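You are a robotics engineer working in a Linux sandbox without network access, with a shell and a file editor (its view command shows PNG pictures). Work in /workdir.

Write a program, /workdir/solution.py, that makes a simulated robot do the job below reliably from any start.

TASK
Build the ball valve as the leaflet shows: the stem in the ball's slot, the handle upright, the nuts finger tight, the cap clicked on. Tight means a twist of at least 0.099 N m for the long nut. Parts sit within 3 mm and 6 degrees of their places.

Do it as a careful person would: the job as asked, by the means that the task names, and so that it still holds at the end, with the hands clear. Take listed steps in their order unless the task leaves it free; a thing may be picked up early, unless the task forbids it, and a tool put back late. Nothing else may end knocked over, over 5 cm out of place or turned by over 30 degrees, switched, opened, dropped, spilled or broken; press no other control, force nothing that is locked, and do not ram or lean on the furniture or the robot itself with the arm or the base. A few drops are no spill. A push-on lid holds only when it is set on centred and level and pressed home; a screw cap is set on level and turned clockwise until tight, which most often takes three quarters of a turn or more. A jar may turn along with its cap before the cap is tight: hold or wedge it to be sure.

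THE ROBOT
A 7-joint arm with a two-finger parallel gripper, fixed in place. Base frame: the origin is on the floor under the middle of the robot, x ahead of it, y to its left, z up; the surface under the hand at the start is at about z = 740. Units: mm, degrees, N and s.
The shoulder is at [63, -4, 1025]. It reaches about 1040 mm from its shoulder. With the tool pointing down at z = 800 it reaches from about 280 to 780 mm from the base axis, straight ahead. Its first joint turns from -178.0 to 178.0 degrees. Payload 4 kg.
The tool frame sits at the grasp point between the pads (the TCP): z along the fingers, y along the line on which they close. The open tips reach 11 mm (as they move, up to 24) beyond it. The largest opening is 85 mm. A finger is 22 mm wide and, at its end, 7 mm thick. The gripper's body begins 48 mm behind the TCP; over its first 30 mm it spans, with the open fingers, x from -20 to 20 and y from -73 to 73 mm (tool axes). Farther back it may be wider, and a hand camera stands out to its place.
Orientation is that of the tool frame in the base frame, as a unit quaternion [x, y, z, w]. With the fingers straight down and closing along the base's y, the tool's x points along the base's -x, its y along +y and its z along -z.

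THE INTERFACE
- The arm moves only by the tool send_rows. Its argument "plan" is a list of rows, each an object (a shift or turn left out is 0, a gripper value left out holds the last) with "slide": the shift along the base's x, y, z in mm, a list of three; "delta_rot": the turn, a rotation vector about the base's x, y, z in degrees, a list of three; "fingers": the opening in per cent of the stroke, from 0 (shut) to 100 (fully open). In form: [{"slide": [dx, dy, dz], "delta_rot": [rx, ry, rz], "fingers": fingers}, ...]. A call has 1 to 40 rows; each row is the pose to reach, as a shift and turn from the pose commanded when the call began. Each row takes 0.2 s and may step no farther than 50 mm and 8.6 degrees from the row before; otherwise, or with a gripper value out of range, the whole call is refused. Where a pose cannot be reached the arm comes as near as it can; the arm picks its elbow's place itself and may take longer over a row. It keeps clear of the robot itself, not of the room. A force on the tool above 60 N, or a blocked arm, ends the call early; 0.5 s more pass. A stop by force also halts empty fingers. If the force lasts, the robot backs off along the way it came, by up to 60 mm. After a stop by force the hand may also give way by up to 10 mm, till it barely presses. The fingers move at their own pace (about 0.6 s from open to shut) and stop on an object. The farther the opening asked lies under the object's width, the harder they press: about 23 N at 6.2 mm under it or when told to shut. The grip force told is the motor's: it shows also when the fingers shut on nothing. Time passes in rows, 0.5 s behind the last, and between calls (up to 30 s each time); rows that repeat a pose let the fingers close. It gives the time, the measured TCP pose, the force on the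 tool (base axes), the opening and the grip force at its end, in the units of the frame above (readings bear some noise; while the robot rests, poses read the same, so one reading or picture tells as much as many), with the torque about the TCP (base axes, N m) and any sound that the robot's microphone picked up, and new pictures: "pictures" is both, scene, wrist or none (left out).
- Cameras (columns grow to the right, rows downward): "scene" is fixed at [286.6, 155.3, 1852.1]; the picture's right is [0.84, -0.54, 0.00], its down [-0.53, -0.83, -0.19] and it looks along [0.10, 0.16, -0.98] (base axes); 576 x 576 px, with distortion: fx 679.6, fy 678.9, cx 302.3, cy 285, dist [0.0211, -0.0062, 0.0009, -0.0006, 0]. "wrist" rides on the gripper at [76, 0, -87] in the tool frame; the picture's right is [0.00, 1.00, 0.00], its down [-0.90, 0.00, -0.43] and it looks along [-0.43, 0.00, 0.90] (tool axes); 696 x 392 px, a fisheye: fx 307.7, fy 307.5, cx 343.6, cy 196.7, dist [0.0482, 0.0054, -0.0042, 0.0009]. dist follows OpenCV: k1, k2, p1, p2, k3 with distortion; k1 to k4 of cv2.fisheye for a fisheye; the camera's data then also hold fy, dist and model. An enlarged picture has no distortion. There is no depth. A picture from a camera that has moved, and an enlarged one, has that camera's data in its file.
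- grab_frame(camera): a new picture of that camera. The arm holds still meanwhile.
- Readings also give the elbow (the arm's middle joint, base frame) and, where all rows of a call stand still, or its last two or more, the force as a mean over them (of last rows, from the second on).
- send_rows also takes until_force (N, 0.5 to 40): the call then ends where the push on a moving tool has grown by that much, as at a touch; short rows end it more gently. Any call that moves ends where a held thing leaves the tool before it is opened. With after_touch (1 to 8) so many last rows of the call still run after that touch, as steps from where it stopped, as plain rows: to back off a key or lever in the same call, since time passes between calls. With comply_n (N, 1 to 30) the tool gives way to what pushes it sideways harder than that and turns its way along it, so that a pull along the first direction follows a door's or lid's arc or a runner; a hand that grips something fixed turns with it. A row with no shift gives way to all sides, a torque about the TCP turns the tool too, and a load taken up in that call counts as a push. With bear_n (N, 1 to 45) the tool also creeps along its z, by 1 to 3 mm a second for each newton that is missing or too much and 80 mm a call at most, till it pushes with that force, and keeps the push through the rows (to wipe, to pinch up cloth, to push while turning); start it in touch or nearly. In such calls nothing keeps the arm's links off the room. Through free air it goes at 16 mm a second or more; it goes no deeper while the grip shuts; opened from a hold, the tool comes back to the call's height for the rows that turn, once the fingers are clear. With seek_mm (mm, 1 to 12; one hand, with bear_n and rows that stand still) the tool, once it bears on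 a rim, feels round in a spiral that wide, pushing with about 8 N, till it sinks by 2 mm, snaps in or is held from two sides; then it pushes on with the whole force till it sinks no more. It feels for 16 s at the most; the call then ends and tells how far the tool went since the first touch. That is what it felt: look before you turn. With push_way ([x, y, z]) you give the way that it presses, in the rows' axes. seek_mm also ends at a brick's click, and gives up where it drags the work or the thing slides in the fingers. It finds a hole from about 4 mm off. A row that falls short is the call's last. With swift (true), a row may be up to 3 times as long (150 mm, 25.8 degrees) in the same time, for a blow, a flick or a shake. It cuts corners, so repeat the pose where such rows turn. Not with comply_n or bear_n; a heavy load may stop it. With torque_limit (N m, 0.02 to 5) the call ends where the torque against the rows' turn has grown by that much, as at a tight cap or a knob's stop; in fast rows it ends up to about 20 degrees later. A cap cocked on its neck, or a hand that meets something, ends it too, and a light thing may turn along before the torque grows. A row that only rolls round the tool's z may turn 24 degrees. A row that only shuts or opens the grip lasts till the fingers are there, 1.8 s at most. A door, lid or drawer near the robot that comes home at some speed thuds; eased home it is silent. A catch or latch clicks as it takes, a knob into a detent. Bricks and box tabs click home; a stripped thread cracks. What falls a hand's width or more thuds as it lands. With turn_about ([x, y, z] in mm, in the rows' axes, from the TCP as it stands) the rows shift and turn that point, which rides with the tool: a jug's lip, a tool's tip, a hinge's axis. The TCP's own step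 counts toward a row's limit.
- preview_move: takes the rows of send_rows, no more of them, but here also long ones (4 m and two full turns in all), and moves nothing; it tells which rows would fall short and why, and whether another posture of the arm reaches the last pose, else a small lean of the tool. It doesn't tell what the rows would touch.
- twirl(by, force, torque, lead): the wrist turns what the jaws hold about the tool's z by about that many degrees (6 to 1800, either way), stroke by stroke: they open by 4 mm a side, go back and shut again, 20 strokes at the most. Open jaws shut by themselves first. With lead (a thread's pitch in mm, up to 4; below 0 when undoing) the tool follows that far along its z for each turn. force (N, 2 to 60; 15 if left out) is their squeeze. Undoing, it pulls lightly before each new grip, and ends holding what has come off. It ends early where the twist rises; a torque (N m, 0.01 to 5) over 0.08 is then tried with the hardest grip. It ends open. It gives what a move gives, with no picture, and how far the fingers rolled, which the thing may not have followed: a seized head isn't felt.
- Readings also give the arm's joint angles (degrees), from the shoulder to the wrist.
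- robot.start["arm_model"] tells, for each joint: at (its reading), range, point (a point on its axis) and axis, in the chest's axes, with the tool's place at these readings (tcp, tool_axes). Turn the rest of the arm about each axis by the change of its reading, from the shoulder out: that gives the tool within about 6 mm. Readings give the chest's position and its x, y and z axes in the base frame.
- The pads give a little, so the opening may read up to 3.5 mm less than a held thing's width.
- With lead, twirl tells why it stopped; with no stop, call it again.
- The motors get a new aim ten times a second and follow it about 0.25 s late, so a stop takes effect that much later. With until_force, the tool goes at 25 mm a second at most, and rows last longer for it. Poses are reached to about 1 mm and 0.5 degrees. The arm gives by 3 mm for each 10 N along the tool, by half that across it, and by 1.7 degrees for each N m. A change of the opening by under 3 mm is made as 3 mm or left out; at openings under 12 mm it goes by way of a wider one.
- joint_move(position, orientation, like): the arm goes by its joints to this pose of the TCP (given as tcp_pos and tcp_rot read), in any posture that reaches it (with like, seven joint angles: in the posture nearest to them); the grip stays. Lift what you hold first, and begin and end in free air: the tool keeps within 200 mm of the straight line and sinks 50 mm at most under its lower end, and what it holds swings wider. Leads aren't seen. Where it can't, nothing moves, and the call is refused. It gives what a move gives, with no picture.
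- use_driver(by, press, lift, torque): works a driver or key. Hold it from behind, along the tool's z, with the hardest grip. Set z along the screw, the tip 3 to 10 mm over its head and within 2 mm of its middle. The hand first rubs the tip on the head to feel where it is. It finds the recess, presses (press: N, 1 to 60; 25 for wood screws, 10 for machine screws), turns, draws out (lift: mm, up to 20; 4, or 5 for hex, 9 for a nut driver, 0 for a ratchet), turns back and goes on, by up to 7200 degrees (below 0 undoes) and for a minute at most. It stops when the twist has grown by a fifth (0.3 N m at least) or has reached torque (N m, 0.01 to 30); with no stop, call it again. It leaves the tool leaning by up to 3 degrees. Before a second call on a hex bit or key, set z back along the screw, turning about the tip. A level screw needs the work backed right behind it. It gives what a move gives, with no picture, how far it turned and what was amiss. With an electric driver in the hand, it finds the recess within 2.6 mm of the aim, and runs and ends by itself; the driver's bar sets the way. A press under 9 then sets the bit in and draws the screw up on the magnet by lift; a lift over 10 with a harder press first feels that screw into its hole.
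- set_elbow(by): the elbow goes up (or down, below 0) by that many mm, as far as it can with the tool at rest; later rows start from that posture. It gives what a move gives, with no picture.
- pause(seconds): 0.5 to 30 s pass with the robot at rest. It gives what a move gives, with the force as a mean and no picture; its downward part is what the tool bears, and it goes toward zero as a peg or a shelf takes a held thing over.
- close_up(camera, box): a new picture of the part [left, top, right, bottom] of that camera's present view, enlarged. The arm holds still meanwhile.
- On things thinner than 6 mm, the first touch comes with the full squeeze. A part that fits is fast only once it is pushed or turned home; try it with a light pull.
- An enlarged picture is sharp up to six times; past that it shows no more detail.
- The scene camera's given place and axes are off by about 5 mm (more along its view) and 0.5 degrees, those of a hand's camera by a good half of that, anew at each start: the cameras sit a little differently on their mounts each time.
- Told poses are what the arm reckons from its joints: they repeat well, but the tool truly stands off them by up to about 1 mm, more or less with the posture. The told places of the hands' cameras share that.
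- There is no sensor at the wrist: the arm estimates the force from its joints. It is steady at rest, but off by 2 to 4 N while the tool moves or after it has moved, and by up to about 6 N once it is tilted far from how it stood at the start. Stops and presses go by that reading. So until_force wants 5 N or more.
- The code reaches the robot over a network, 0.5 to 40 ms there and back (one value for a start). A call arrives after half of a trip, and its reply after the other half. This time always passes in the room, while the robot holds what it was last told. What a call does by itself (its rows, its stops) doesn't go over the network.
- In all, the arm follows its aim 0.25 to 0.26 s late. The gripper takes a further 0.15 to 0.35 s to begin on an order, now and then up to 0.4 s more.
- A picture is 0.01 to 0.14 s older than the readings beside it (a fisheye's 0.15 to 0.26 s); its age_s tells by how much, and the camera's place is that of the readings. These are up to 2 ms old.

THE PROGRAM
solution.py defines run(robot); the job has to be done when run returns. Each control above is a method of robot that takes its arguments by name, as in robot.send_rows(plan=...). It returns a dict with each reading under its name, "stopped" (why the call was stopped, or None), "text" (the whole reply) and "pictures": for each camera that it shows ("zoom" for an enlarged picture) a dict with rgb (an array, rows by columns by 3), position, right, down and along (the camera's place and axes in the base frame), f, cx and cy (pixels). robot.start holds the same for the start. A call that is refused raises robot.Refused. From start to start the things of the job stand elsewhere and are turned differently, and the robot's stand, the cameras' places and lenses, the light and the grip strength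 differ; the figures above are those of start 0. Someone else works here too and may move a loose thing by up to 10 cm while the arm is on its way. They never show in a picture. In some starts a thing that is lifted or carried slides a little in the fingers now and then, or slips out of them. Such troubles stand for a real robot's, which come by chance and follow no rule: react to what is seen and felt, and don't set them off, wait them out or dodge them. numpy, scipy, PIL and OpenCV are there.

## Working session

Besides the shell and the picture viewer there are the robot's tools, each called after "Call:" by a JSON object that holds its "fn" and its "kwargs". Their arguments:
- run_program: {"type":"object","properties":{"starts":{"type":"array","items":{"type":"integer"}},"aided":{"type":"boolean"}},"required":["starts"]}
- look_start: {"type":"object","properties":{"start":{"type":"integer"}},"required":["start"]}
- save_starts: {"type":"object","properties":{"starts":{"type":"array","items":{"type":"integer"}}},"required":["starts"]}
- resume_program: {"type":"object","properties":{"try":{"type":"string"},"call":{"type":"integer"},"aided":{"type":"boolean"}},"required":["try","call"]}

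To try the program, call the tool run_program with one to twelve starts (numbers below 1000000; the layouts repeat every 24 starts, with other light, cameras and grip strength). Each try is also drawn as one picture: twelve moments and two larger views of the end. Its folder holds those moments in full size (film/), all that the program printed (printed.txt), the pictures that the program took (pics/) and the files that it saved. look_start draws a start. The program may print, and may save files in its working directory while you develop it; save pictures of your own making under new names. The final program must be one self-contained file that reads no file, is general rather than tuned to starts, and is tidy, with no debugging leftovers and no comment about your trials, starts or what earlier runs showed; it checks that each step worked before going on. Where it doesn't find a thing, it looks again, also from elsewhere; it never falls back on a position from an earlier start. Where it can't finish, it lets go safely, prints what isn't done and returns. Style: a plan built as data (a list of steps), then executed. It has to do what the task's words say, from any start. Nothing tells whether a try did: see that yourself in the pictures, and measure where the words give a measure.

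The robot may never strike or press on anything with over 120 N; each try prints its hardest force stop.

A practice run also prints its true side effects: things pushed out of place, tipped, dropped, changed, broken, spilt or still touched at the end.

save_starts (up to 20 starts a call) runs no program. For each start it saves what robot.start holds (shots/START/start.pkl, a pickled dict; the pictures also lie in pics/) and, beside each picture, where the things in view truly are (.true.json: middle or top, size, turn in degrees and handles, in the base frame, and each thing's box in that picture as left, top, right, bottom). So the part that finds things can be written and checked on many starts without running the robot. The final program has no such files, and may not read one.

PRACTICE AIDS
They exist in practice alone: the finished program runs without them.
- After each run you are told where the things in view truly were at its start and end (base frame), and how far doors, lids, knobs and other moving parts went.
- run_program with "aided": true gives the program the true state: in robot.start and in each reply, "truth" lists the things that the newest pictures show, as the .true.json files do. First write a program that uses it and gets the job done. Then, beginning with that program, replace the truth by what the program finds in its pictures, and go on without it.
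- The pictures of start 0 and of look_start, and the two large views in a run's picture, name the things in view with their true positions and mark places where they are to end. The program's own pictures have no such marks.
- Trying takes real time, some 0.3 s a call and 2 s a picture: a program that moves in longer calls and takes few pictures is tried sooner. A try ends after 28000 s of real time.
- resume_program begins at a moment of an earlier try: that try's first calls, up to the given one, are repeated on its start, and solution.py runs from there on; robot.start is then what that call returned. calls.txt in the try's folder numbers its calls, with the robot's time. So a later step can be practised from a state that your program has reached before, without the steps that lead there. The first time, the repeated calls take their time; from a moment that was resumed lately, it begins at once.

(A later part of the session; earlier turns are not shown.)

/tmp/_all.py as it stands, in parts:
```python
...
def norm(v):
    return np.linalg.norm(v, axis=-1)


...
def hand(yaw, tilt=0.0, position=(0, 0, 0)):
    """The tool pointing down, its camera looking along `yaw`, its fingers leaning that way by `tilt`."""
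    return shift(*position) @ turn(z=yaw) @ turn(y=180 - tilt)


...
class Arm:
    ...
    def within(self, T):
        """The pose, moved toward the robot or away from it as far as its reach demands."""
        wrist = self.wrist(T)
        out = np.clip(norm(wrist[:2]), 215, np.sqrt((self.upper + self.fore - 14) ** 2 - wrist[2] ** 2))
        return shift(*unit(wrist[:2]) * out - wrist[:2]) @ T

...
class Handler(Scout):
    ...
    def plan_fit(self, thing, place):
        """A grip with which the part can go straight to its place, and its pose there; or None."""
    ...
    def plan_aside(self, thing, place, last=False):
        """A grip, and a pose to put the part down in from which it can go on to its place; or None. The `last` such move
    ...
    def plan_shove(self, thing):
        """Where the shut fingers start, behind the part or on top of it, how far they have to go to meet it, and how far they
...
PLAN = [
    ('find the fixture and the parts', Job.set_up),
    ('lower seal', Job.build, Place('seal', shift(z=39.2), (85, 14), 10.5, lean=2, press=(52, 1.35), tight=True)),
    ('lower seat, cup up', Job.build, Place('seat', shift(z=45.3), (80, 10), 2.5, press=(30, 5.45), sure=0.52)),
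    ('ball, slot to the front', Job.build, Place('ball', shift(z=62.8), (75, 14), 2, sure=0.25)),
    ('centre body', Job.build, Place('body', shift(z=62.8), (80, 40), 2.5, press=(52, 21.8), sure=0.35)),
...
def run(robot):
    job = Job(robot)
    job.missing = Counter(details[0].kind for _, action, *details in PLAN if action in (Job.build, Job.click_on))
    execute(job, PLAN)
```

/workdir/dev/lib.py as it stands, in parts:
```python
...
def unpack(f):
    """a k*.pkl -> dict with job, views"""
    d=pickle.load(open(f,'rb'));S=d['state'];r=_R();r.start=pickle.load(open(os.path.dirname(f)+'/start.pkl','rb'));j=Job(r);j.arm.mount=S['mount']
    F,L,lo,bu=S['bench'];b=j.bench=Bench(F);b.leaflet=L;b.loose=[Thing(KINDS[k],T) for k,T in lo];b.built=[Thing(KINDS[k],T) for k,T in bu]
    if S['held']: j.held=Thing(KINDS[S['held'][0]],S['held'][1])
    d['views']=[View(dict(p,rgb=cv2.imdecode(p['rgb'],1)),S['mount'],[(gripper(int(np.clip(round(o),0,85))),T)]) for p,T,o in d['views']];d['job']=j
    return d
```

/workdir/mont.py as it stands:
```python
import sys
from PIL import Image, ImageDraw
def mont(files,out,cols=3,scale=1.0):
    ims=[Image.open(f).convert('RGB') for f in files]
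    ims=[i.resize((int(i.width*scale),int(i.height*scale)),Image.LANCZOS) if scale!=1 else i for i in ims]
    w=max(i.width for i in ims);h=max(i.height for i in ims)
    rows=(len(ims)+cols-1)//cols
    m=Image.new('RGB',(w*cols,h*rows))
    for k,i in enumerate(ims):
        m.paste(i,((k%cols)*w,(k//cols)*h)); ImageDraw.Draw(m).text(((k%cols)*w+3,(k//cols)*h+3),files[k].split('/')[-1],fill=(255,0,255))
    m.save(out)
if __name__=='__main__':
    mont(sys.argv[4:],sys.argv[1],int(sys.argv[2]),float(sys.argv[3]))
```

```bash
cd /workdir/runs; python3 ../mont.py /tmp/a.png 4 0.5 042_start93/s078.jpg 042_start93/s079.jpg 042_start95/s161.jpg 042_start95/s162.jpg 042_start92/s172.jpg 042_start92/s173.jpg 042_start92/s178.jpg 042_start90/s144.jpg; for s in 89 90 92 95; do echo "-- $s"; awk '/== 9 washer 1/{f=1} f' 042_start$s/log.txt | grep -E "measure|plan_shove|FUZZ|LOST|SETBACK the|== [0-9]|inspect" | grep -v "pick SETBACK" | sed -E 's/fits \[[^]]*\]//; s/ +/ /g; s/^\[[0-9]+ [0-9]+s\] //; s/measure [a-z]+ ([0-9.]+) \[ ?([^ ]+ [^ ]+ [^ ]+).*true-est (\[[^]]*\]) tilt ([0-9]+).*/m\1(\2)t\4/; s/SETBACK the fingers did not get hold of the [a-z]+/MISS/; s/SETBACK the [a-z]+ slipped out of the fingers//; s/FUZZ drop [a-z]+ [0-9]+ of [0-9]+/DROP/; s/coat.*//; s/LOST.*//; s/SETBACK the washer cannot be gripped where it lies/NOGRIP/; s/\(array\(//; s/np.float64//; s/array//' | tr '\n' ' ' | sed 's/== /\n/g' | cut -c1-1100; echo; done
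```

```text
-- 89

9 washer 1 m0.79(259.9 64.7 15.)t0 DROP [ 43.1 38.1 127.3]   m0.27(-16.1 41. 108.5)t0 m0.85(-29.2 175.7 1.)t0 m0.74(159.1 30.7 7.)t0 MISS m0.86(211.1 65.9 15.)t0 inspect washer True [0.7]  
10 washer 2 m0.76(295.3 66.6 7.)t0 MISS m0.86(-29.3 175.8 1.)t0 plan_shove [-26.1, 169.2, 29.5]), 20, 0.0, ([ -60., -104., 0.])) 30cpu NOGRIP m0.86(-46.6 148.1 1.)t0 plan_shove [-45.5, 144.1, 28.8]), -10, 0.0, ([ -60., -104., 0.])) 61cpu NOGRIP m0.81(-55.3 139.1 1.)t0 m0.76(165.3 31.4 7.)t0 ! send_rows stopped in row 3: the held thing left the tool; the commanded pose is now the measured one J  MISS m0.78(296.6 70.4 7.)t0 MISS m0.82(-55.1 139.4 1.)t0 plan_shove [-52. , 132.8, 28.8]), 10, 0.0, ([-30., -52., 0.])) 50cpu NOGRIP m0.86(-57.2 138.5 1.)t0 m0.72(166.4 30.1 7.)t0 MISS m0.67(296.4 73.4 7.)t0 m0.82(309.4 76.6 15.)t0 inspect washer True [0.74]  
11 washer 3 m0.8(-57. 138.5 1.)t0 plan_shove [-53.9, 131.9, 28.8]), 10, 0.0, ([-30., -52., 0.])) 53cpu NOGRIP m0.86(-58.5 138.2 1.)t0 m0.81(166.4 30.5 7.)t0 m0.84(160.3 56.2 15.)t0 DROP [-29.2 -28.3 127.5]   m0.61(-29.4 -28.6 98.7)t0 inspect washer True [0.7]  inspect washer True [0.71]  
12 washer 4 m0.84(-58.7 138.2 1.)t0 plan_shove [-58.6, 134.1, 28.8]), 10, 0.0, ([ 0., -60., 0.])) 46cpu NOGRIP m0.77(-58.7 136.8 1.)t0 plan_shove [-55.5, 130.2, 28.8]), 10, 0.0, ([-30., -52., 0.])) 55cpu m0.82(-59.5 134. 1.)t0 plan_shove [-61.6, 130.3, 28.8]), 10, 0.0, ([ 52., -30., -0.])) 50cpu NOGRIP m0.82(-10.2 105.6 1.)t0 m0.73(134.2 74.6 6.2)t180 MISS m0.71(134.6 76.6 7.)t180 ! send_rows stopped in row 3: the held thing left the tool; the commanded pose is now the measured one J  MISS m0.73(134.5 78.2 7.)t180 MISS m0.73(134. 77.3 7.)t180 m0.72(158.3 75.4 15.)t180 DROP [ 78.5 11.1 126.5]   m0.28(38.4 -15.8 115.6)t0 m0.75(138. -47.4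 1.)t180 m0.76(138.2 -47.3 1.)t180 ! send_rows stopped in row 2: the held thing left the tool; the commanded pose is now the measured one J  MISS m0.72(138.2 -48. 1.)t180   m0.65(146.6 -20.5 7.1)t90 

-- 90

9 washer 1 m0.8(216.1 17.3 7.)t0 MISS m0.75(294.4 23.9 7.)t0 m0.82(174.1 67.7 7.)t0 m0.8(173.7 50.8 7.)t180 m0.84(52. -150.5 1.)t180 m0.85(160.3 54.8 15.)t180 DROP [ 73.4 43.6 127.7]   m0.25(-8.5 41.4 113.8)t0 m0.66(173.5 63.6 7.)t0 m0.84(210. 65.4 15.)t0 inspect washer True [0.64]  
10 washer 2 m0.82(241.4 56.8 7.)t0 ! send_rows stopped in row 3: the held thing left the tool; the commanded pose is now the measured one J  MISS m0.2(173.4 63.5 7.)t0 m0.75(173.2 63.4 7.)t0 m0.82(159.9 66.5 15.)t0 DROP [ 39.5 32.3 126.4]   m0.78(29. 29.6 108.)t38 inspect washer True [0.43]  inspect washer True [0.42]  
11 washer 3 m0.8(242.8 57.7 6.5)t0 plan_shove [239.7, 62.9, 33.7]), 0, 0.0, ([-10., -6., -0.])) 7cpu NOGRIP m0.8(233.5 52.4 7.)t0 m0.83(210.6 55.5 15.)t0 DROP [ 7. -16.2 127.1]   m0.73(-16.8 -25.7 97.4)t180 m0.72(-16.8 -25.6 97.4)t180 m0.85(160.2 56.2 15.)t180 inspect washer True [0.76]  
12 washer 4 m0.59(39.8 27.6 10.6)t0 plan_shove None 103cpu NOGRIP m0.64(39.8 27.9 10.6)t0 plan_shove None 108cpu NOGRIP m0.54(40. 27.8 11.7)t0 plan_shove None 50cpu NOGRIP m0.64(39.8 27.7 10.6)t0 plan_shove None 115cpu NOGRIP m0.62(39.7 27.6 10.6)t0 plan_shove None 121cpu m0.64(39.5 27.7 10.6)t0 plan_shove None 119cpu NOGRIP m0.61(39.7 27.7 10.6)t0 plan_shove None 117cpu NOGRIP 

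-- 92

9 washer 1 m0.8(224.7 16.5 7.)t0 MISS m0.76(187.7 30.8 7.)t0 m0.72(260.8 66.4 15.)t0 inspect washer True [0.32, 0.78]  
10 washer 2 m0.75(192.7 68.5 7.)t0 ! send_rows stopped in row 2: the held thing left the tool; the commanded pose is now the measured one J  MISS m0.67(298.9 45.4 11.2)t31 DROP [ 65.8 31.1 125. ]   m0.64(57. 32.7 10.6)t0 m0.86(57.1 33.2 10.6)t0 plan_shove [61.3, 27.2, 38.4]), 10, 0.0, ([60., -0., 0.])) 53cpu NOGRIP m0.86(60.5 33.4 10.6)t0 plan_shove [62.5, 37. , 39.1]), 20, 0.0, ([ 52., -30., 0.])) 53cpu NOGRIP m0.72(85.2 23.8 1.6)t0 plan_shove [88.1, 20.9, 32.1]), 20, 0.0, ([12., -0., 0.])) 2cpu NOGRIP m0.73(84.4 24. 1.)t0 plan_shove [91.7, 23.4, 28.8]), 10, 0.0, ([ 6., -10., 0.])) 5cpu NOGRIP m0.76(225.9 16.4 7.)t0 MISS m0.81(192.8 68.3 7.)t0   m0.75(193.1 68.2 7.)t0 MISS m0.85(85.4 20.7 1.)t0 MISS 
11 washer 3 m0.68(227. 17.1 7.)t0 m0.73(260.4 54.8 15.)t0 DROP [ 43.6 -8.2 127.1]   m0.36(-3.9 -39.6 99.9)t0 m0.27(87.1 20. 1.)t0 inspect washer True [0.24, 0.43]  inspect washer True [0.25, 0.41]  
12 washer 4 m0.71(193.2 68.9 7.)t0 m0.77(209.6 66.2 15.)t0 DROP [ 40.3 -23.6 128.2]   m0.5(23.1 -14.1 97.4)t0 m0.46(23. -14.2 97.5)t0 MISS m0.72(22.2 -15.2 96.8)t0 plan_shove None 32cpu NOGRIP m0.66(22.3 -15.2 97.3)t0 plan_shove None 110cpu NOGRIP m0.71(22.4 -15.1 97.2)t0 plan_shove None 112cpu NOGRIP m0.73(22.3 -15.1 97.)t0 plan_shove None 40cpu m0.8(115. 19.7 1.)t0 MISS m0.8(113.6 17.9 1.)t0 m0.76(160.1 55.6 15.)t0 inspect washer True [0.64]  
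13 nut 1 m0.48(58.2 -128.7 6.5)t90 m0.53(-99.9 -125.3 6.5)t90 m0.5(-148.4 -49.1 12.)t179 DROP [-29.4 29.4 134.2]   m0.68(-29.4 29.2 117.7)t180 inspect nut False [0.4]  inspect nut False [0.59]  inspect nut True [0.65]  
14 nut 2 m0.77(213.1 -43.1 6.5)t90 m0.63(-100.1 -124.9 6.5)t180 m0.49(-149.6 -50.2 12.)t180 DROP [-15.5 -34.3 133.8]   m0.27(26.3 -16.9 115.4)t180 m0.56(-17.5 -22.2 102.8)t180 m0.51(-17.6 -21.9 102.9)t180 

-- 95

9 washer 1 m0.72(222. 33.3 7.)t0 MISS m0.7(264.8 29.3 7.)t0 MISS m0.76(160.3 65.3 15.)t0 DROP [103.1 54.3 100.5]   m0.68(122.8 49. 5.1)t158 MISS m0.86(310.4 65.6 16.8)t0 inspect washer True [0.7]  
10 washer 2 m0.86(222.3 33.9 8.3)t0 MISS m0.67(121.8 48.7 1.)t180 m0.85(159.7 75. 16.4)t180 DROP [ 28.4 29.4 119.3]   m0.76(11. 38. 98.7)t0 m0.75(10.7 38.1 98.2)t0 MISS m0.79(10.9 38. 98.7)t0 MISS m0.73(11.1 35.8 99.)t0 ! send_rows stopped in row 1: the held thing left the tool; the commanded pose is now the measured one J  MISS m0.85(265.9 28.1 8.3)t0  m0.75(9.4 34.7 97.9)t0 ! send_rows stopped in row 3: the held thing left the tool; the commanded pose is now the measured one J  m0.8(159.2 75.5 15.)t0 inspect washer True [0.6]  
11 washer 3 m0.69(223.1 35.8 7.)t0 ! send_rows stopped in row 3: the held thing left the tool; the commanded pose is now the measured one J    m0.74(223.9 36.1 7.)t0 MISS m0.71(225.1 35.8 7.)t0 ! send_rows stopped in row 3: the held thing left the tool; the commanded pose is now the measured one J  m0.67(209.1 67.2 15.)t0 DROP [ 44.1 0.4 128.2]   m0.27(-38.8 -10.8 104.7)t0 m0.8(38.4 -18. 97.8)t180 m0.81(38.2 -17.8 97.9)t180 SETBACK the fingers met something beside the washer m0.8(38.2 -18.1 97.8)t180 SETBACK the fingers met something beside the washer m0.8(38.3 -17.5 98.7)t180 MISS m0.59(38.4 -18.2 98.4)t180 inspect washer True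 [0.82]  
12 washer 4 m0.78(250.3 62.8 12.4)t32 MISS m0.8(246.9 67.4 8.3)t0 m0.81(259.7 66.1 16.5)t0 DROP [ 94.8 -2. 128. ]   m0.47(38.9 -11.5 110.7)t0 m0.6(39. -9.5 108.3)t0 
```

View /tmp/a.png

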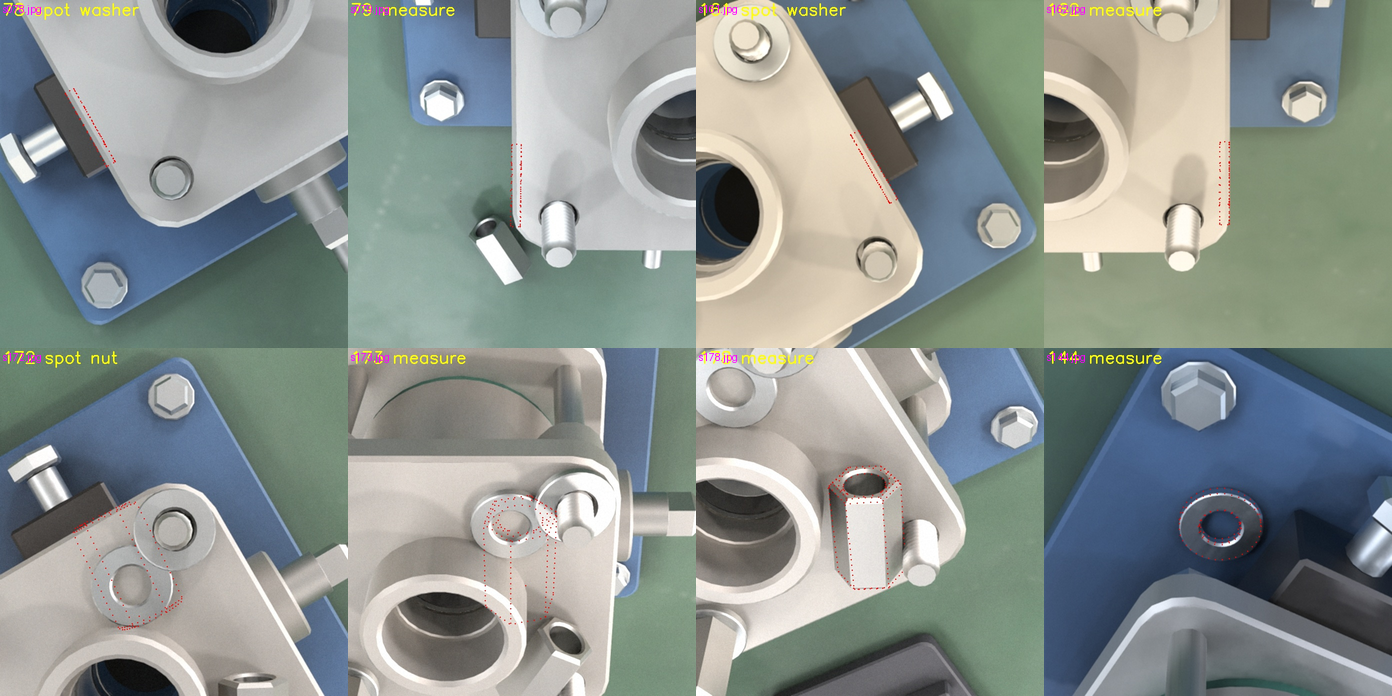

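```bash
cd /workdir/runs; grep -h -A4 "plan_shove (" 042_start{89,90,92,94}/log.txt | grep -E "plan_shove|guarded" | sed -E 's/ +/ /g; s/\(array\(//; s/array//; s/np.float64//' | cut -c1-150 | head -40; echo; for k in washer nut seal seat ball body stem end ring handle cap; do echo -n "$k true: "; cat 039*/log.txt 04*/log.txt | grep -E "inspect $k True" | sed -E 's/.*True \[([^]]*)\].*/\1/' | awk -F, '{print $NF+0}' | sort -n | awk '{a[NR]=$1} END{print NR, a[1],a[2],a[3],a[4],a[5],"med",a[int(NR/2)]}'; echo -n "   none: "; cat 039*/log.txt 04*/log.txt | grep -E "inspect $k None" | sed -E 's/.*None \[([^]]*)\].*/\1/' | tr ',' '\n' | sort -rn | head -5 | tr '\n' ' '; echo; done
```

```text
[559 924s] plan_shove [-26.1, 169.2, 29.5]), 20, 0.0, ([ -60., -104., 0.])) 30cpu
[564 972s] guarded STOP off [ 7.9 18.7 0.6] F [-2.8 0.3 1.1]
[579 996s] plan_shove [-45.5, 144.1, 28.8]), -10, 0.0, ([ -60., -104., 0.])) 61cpu
[640 1154s] plan_shove [-52. , 132.8, 28.8]), 10, 0.0, ([-30., -52., 0.])) 50cpu
[733 1380s] plan_shove [-53.9, 131.9, 28.8]), 10, 0.0, ([-30., -52., 0.])) 53cpu
[807 1545s] plan_shove [-58.6, 134.1, 28.8]), 10, 0.0, ([ 0., -60., 0.])) 46cpu
[825 1606s] plan_shove [-55.5, 130.2, 28.8]), 10, 0.0, ([-30., -52., 0.])) 55cpu
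[843 1666s] plan_shove [-61.6, 130.3, 28.8]), 10, 0.0, ([ 52., -30., -0.])) 50cpu
[729 1277s] plan_shove [239.7, 62.9, 33.7]), 0, 0.0, ([-10., -6., -0.])) 7cpu
[502 862s] plan_shove [61.3, 27.2, 38.4]), 10, 0.0, ([60., -0., 0.])) 53cpu
[525 936s] plan_shove [62.5, 37. , 39.1]), 20, 0.0, ([ 52., -30., 0.])) 53cpu
[545 1005s] plan_shove [88.1, 20.9, 32.1]), 20, 0.0, ([12., -0., 0.])) 2cpu
[559 1034s] plan_shove [91.7, 23.4, 28.8]), 10, 0.0, ([ 6., -10., 0.])) 5cpu
[605 1020s] plan_shove [178.1, 54.4, 33.2]), 0, 0.0, ([ 6., -10., 0.])) 13cpu

washer true: 79 0.41 0.42 0.43 0.43 0.51 med 0.65
   none:  0.25  0.2 0.16 
nut true: 41 0.5 0.55 0.56 0.57 0.57 med 0.65
   none: 0.17  0.17  0.17  0.15  0.14 
seal true: 57 0.52 0.56 0.59 0.6 0.62 med 0.81
   none:  0.72  0.71  0.67  0.66  0.65 
seat true: 60 0.46 0.57 0.57 0.59 0.61 med 0.77
   none:  0.49  0.48  0.45  0.44  0.44 
ball true: 31 0.62 0.63 0.63 0.65 0.66 med 0.7
   none:  0.22  0.21  0.2  0.18 0.17 
body true: 29 0.49 0.49 0.51 0.51 0.51 med 0.59
   none: 0.15 0.15  0.14  0.13  0.12 
stem true: 28 0.69 0.7 0.7 0.7 0.71 med 0.74
   none:  0.33 0.27  0.13 
end true: 24 0.43 0.44 0.48 0.48 0.49 med 0.6
   none:  0.21  0.18 0.17 
ring true: 11 0.75 0.83 0.87 0.89 0.89 med 0.89
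   none: 
handle true: 22 0.65 0.68 0.7 0.71 0.71 med 0.75
   none: 
cap true: 11 0.79 0.79 0.8 0.81 0.81 med 0.81
   none: 
```

```bash
cd /workdir/dev; cat t27.py | head -40; cat > /tmp/p.py <<'E'
from lib import *
import time,cProfile,pstats
d=unpack('../runs/041_start84/k189_measure.pkl');j=d['job'];b=j.bench;th=min(b.loose,key=lambda t:norm(t.place-d['pose'][:3,3]));th.pose=d['pose']
j.arm.aim=j.arm.within(b.fixture@hand(90,0,(0,-120,330)));place=PLAN[9][2]
cProfile.run('j.plan_fit(th,place);j.plan_aside(th,place);j.plan_shove(th)','/tmp/prof')
pstats.Stats('/tmp/prof').sort_stats('cumtime').print_stats(28)
E
PYTHONPATH=.:$PYTHONPATH python3 /tmp/p.py 2>&1 | grep -E "_all|numpy|scipy|cv2|Rodr" | awk '{print $1,$2,$4,$6,$7,$8}' | sed 's/\/usr[^ ]*\///' | head -30
```

```text
# offline planner test for odd rests
from lib import *
import sys,time
from multiprocessing import Pool
sv=pickle.load(open('data/sv.pkl','rb'));cal=pickle.load(open('data/cal.pkl','rb'))
class R: pass
CASES=[('body',4,UPTURNED),('body',4,lying(78.3,0)),('body',4,lying(78.3,180)),('body',4,lying(78.3,270)),('body',4,lying(62,42)),('body',4,lying(90,90)),
 ('end',8,UPTURNED),('end',8,FRONTWARD),('seat',2,UPTURNED),('seat',6,UPRIGHT),('seat',2,FRONTWARD),('ball',3,lying(90,33)),('ball',3,lying(65,200))]
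def one(a):
    n,c=a;name,step,lie=CASES[c]
    r=R();r.start=load(n)['start'];j=Job(r);F=cal[n][1];b=j.bench=Bench(F);b.leaflet=sv[n][0];line=f'{n} {c} {name}:'
    for k,T in sv[n][1]:
        kind=KINDS[k];rest=max(kind.rests,key=lambda R:kind.upward(T,R)[2]);ax=kind.upward(T,rest)
        T=placed(turn(*unit(np.cross(ax,UP))*angle_between(ax,UP))@T,b.ground(T[:3,3])+UP*(rest[2,3]+8*(k=='seal')));b.loose.append(Thing(kind,T))
    for title,a,*d in PLAN[1:step]:
        p=d[0];th=[t for t in b.loose if t.kind.name==p.kind][0];b.loose.remove(th);b.built.append(Thing(th.kind,F@p.goal))
    p=PLAN[step][2];th=[t for t in b.loose if t.kind.name==name][0];rng=np.random.default_rng(n*100+c)
    while 1:
        th.pose=F@shift(rng.uniform(-380,-110),rng.uniform(-190,20))@turn(z=rng.uniform(0,360))@th.kind.grounded(lie)
        if b.clear(th.kind.model,th.pose,8,th): break
    t=time.time();tl=lambda T:f'{np.degrees(np.arctan2(-T[2,0],-T[2,2])):.0f}'
    for moves in range(4):
        r=j.plan_fit(th,p) if name!='ball' or p.askew(th.pose)<20 else None
        if r: line+=f'({tl(r[0].pose)},{r[0].opening-r[0].hold.width:.0f})';break
        r=(moves and p.askew(th.pose)>45 and j.plan_aside(th,p,True)) or j.plan_aside(th,p)
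        if not r: line+='!!!';break
        line+=f'[w{r[0].hold.width} {tl(r[0].pose)}>{tl(r[1]@inv(r[0].carry))},{r[0].opening-r[0].hold.width:.0f} a{p.askew(r[1]):.0f}]';th.pose=r[1]
        if 1<p.askew(r[1])<th.kind.rights+1: ax=th.kind.upward(r[1],p.goal);U=turn(*unit(np.cross(ax,UP))*angle_between(ax,UP))@r[1];th.pose=placed(U,b.ground(th.place)+UP*th.kind.rests[0][2,3])
    print(line,round(time.time()-t),flush=True)
if __name__=='__main__':
    print({k:len(v.tumbles) for k,v in KINDS.items()})
    Pool(2).map(one,[(n,c) for c in (list(map(int,sys.argv[1:])) or range(len(CASES))) for n in (0,1,2)],1)
1 0.002 83.861 /tmp/_all.py:1303(plan_shove)  
44422 0.165 83.579 /tmp/_all.py:1315(<genexpr>)  
65446 0.891 62.110 /tmp/_all.py:1210(grips)  
65433 0.477 36.840 /tmp/_all.py:750(effort)  
52199 0.092 35.617 /tmp/_all.py:1223(roomy)  
52243 0.179 35.615 /tmp/_all.py:1010(free)  
202505 1.839 31.029 /tmp/_all.py:730(bend)  
139364 0.384 27.449 /tmp/_all.py:736(reaches)  
52300 0.459 25.181 /tmp/_all.py:900(clear)  
84196 0.082 21.949 /tmp/_all.py:905(<genexpr>)  
42740 0.269 21.868 /tmp/_all.py:191(touching)  
196299 0.295 21.358 /tmp/_all.py:739(roll)  
196299 0.878 20.091 /tmp/_all.py:647(hand_yaw)  
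50882 2.417 20.057 /tmp/_all.py:161(contains)  
585664 9.222 16.413 /tmp/_all.py:98(contains)  
196299 0.872 16.288 /tmp/_all.py:637(lean)  
65433 0.434 15.636 /tmp/_all.py:743(swing)  
1772814 4.172 14.814 /tmp/_all.py:51(unit)  
1 0.315 13.974 /tmp/_all.py:1268(plan_aside)  
2297028 1.801 13.925 /tmp/_all.py:47(norm)  
280779 1.402 7.511 /tmp/_all.py:63(angle_between)  
```

```bash
cd /workdir; ls dev dev/src; wc -l dev/src/*
```

```text
dev:
ba.py
base.py
data
dbg.py
dump.py
e1.py
e10.py
e11.py
e12.py
e13.py
e14.py
e15.py
e16.py
e17.py
e18.py
e2.py
e20.py
e21.py
e3.py
e4.py
e5.py
e6.py
e7.py
e8.py
e9.py
ed.py
geo0.pkl
geo13.pkl
geo14.pkl
geo4.pkl
lib.py
m0.pkl
m13.pkl
m14.pkl
m4.pkl
mk.sh
mkx.sh
mo13.pkl
mo4.pkl
src
src_039
src_040b
stations.pkl
t1.py
t10.py
t11.py
t12.py
t13.py
t14.py
t15.py
t16.py
t17.py
t18.py
t2.py
t20.py
t21.py
t22.py
t23.py
t24.py
t25.py
t26.py
t27.py
t28.py
t3.py
t4.py
t5.py
t6.py
t7.py
t8.py
t9.py
tri.py
truth.pkl
x.py

dev/src:
a_geom.py
b_models.py
c_view.py
d_arm.py
e_world.py
f_job.py
g_build.py
h_job.py
  204 dev/src/a_geom.py
  141 dev/src/b_models.py
  278 dev/src/c_view.py
  238 dev/src/d_arm.py
  120 dev/src/e_world.py
  210 dev/src/f_job.py
  259 dev/src/g_build.py
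  331 dev/src/h_job.py
 1781 total
```

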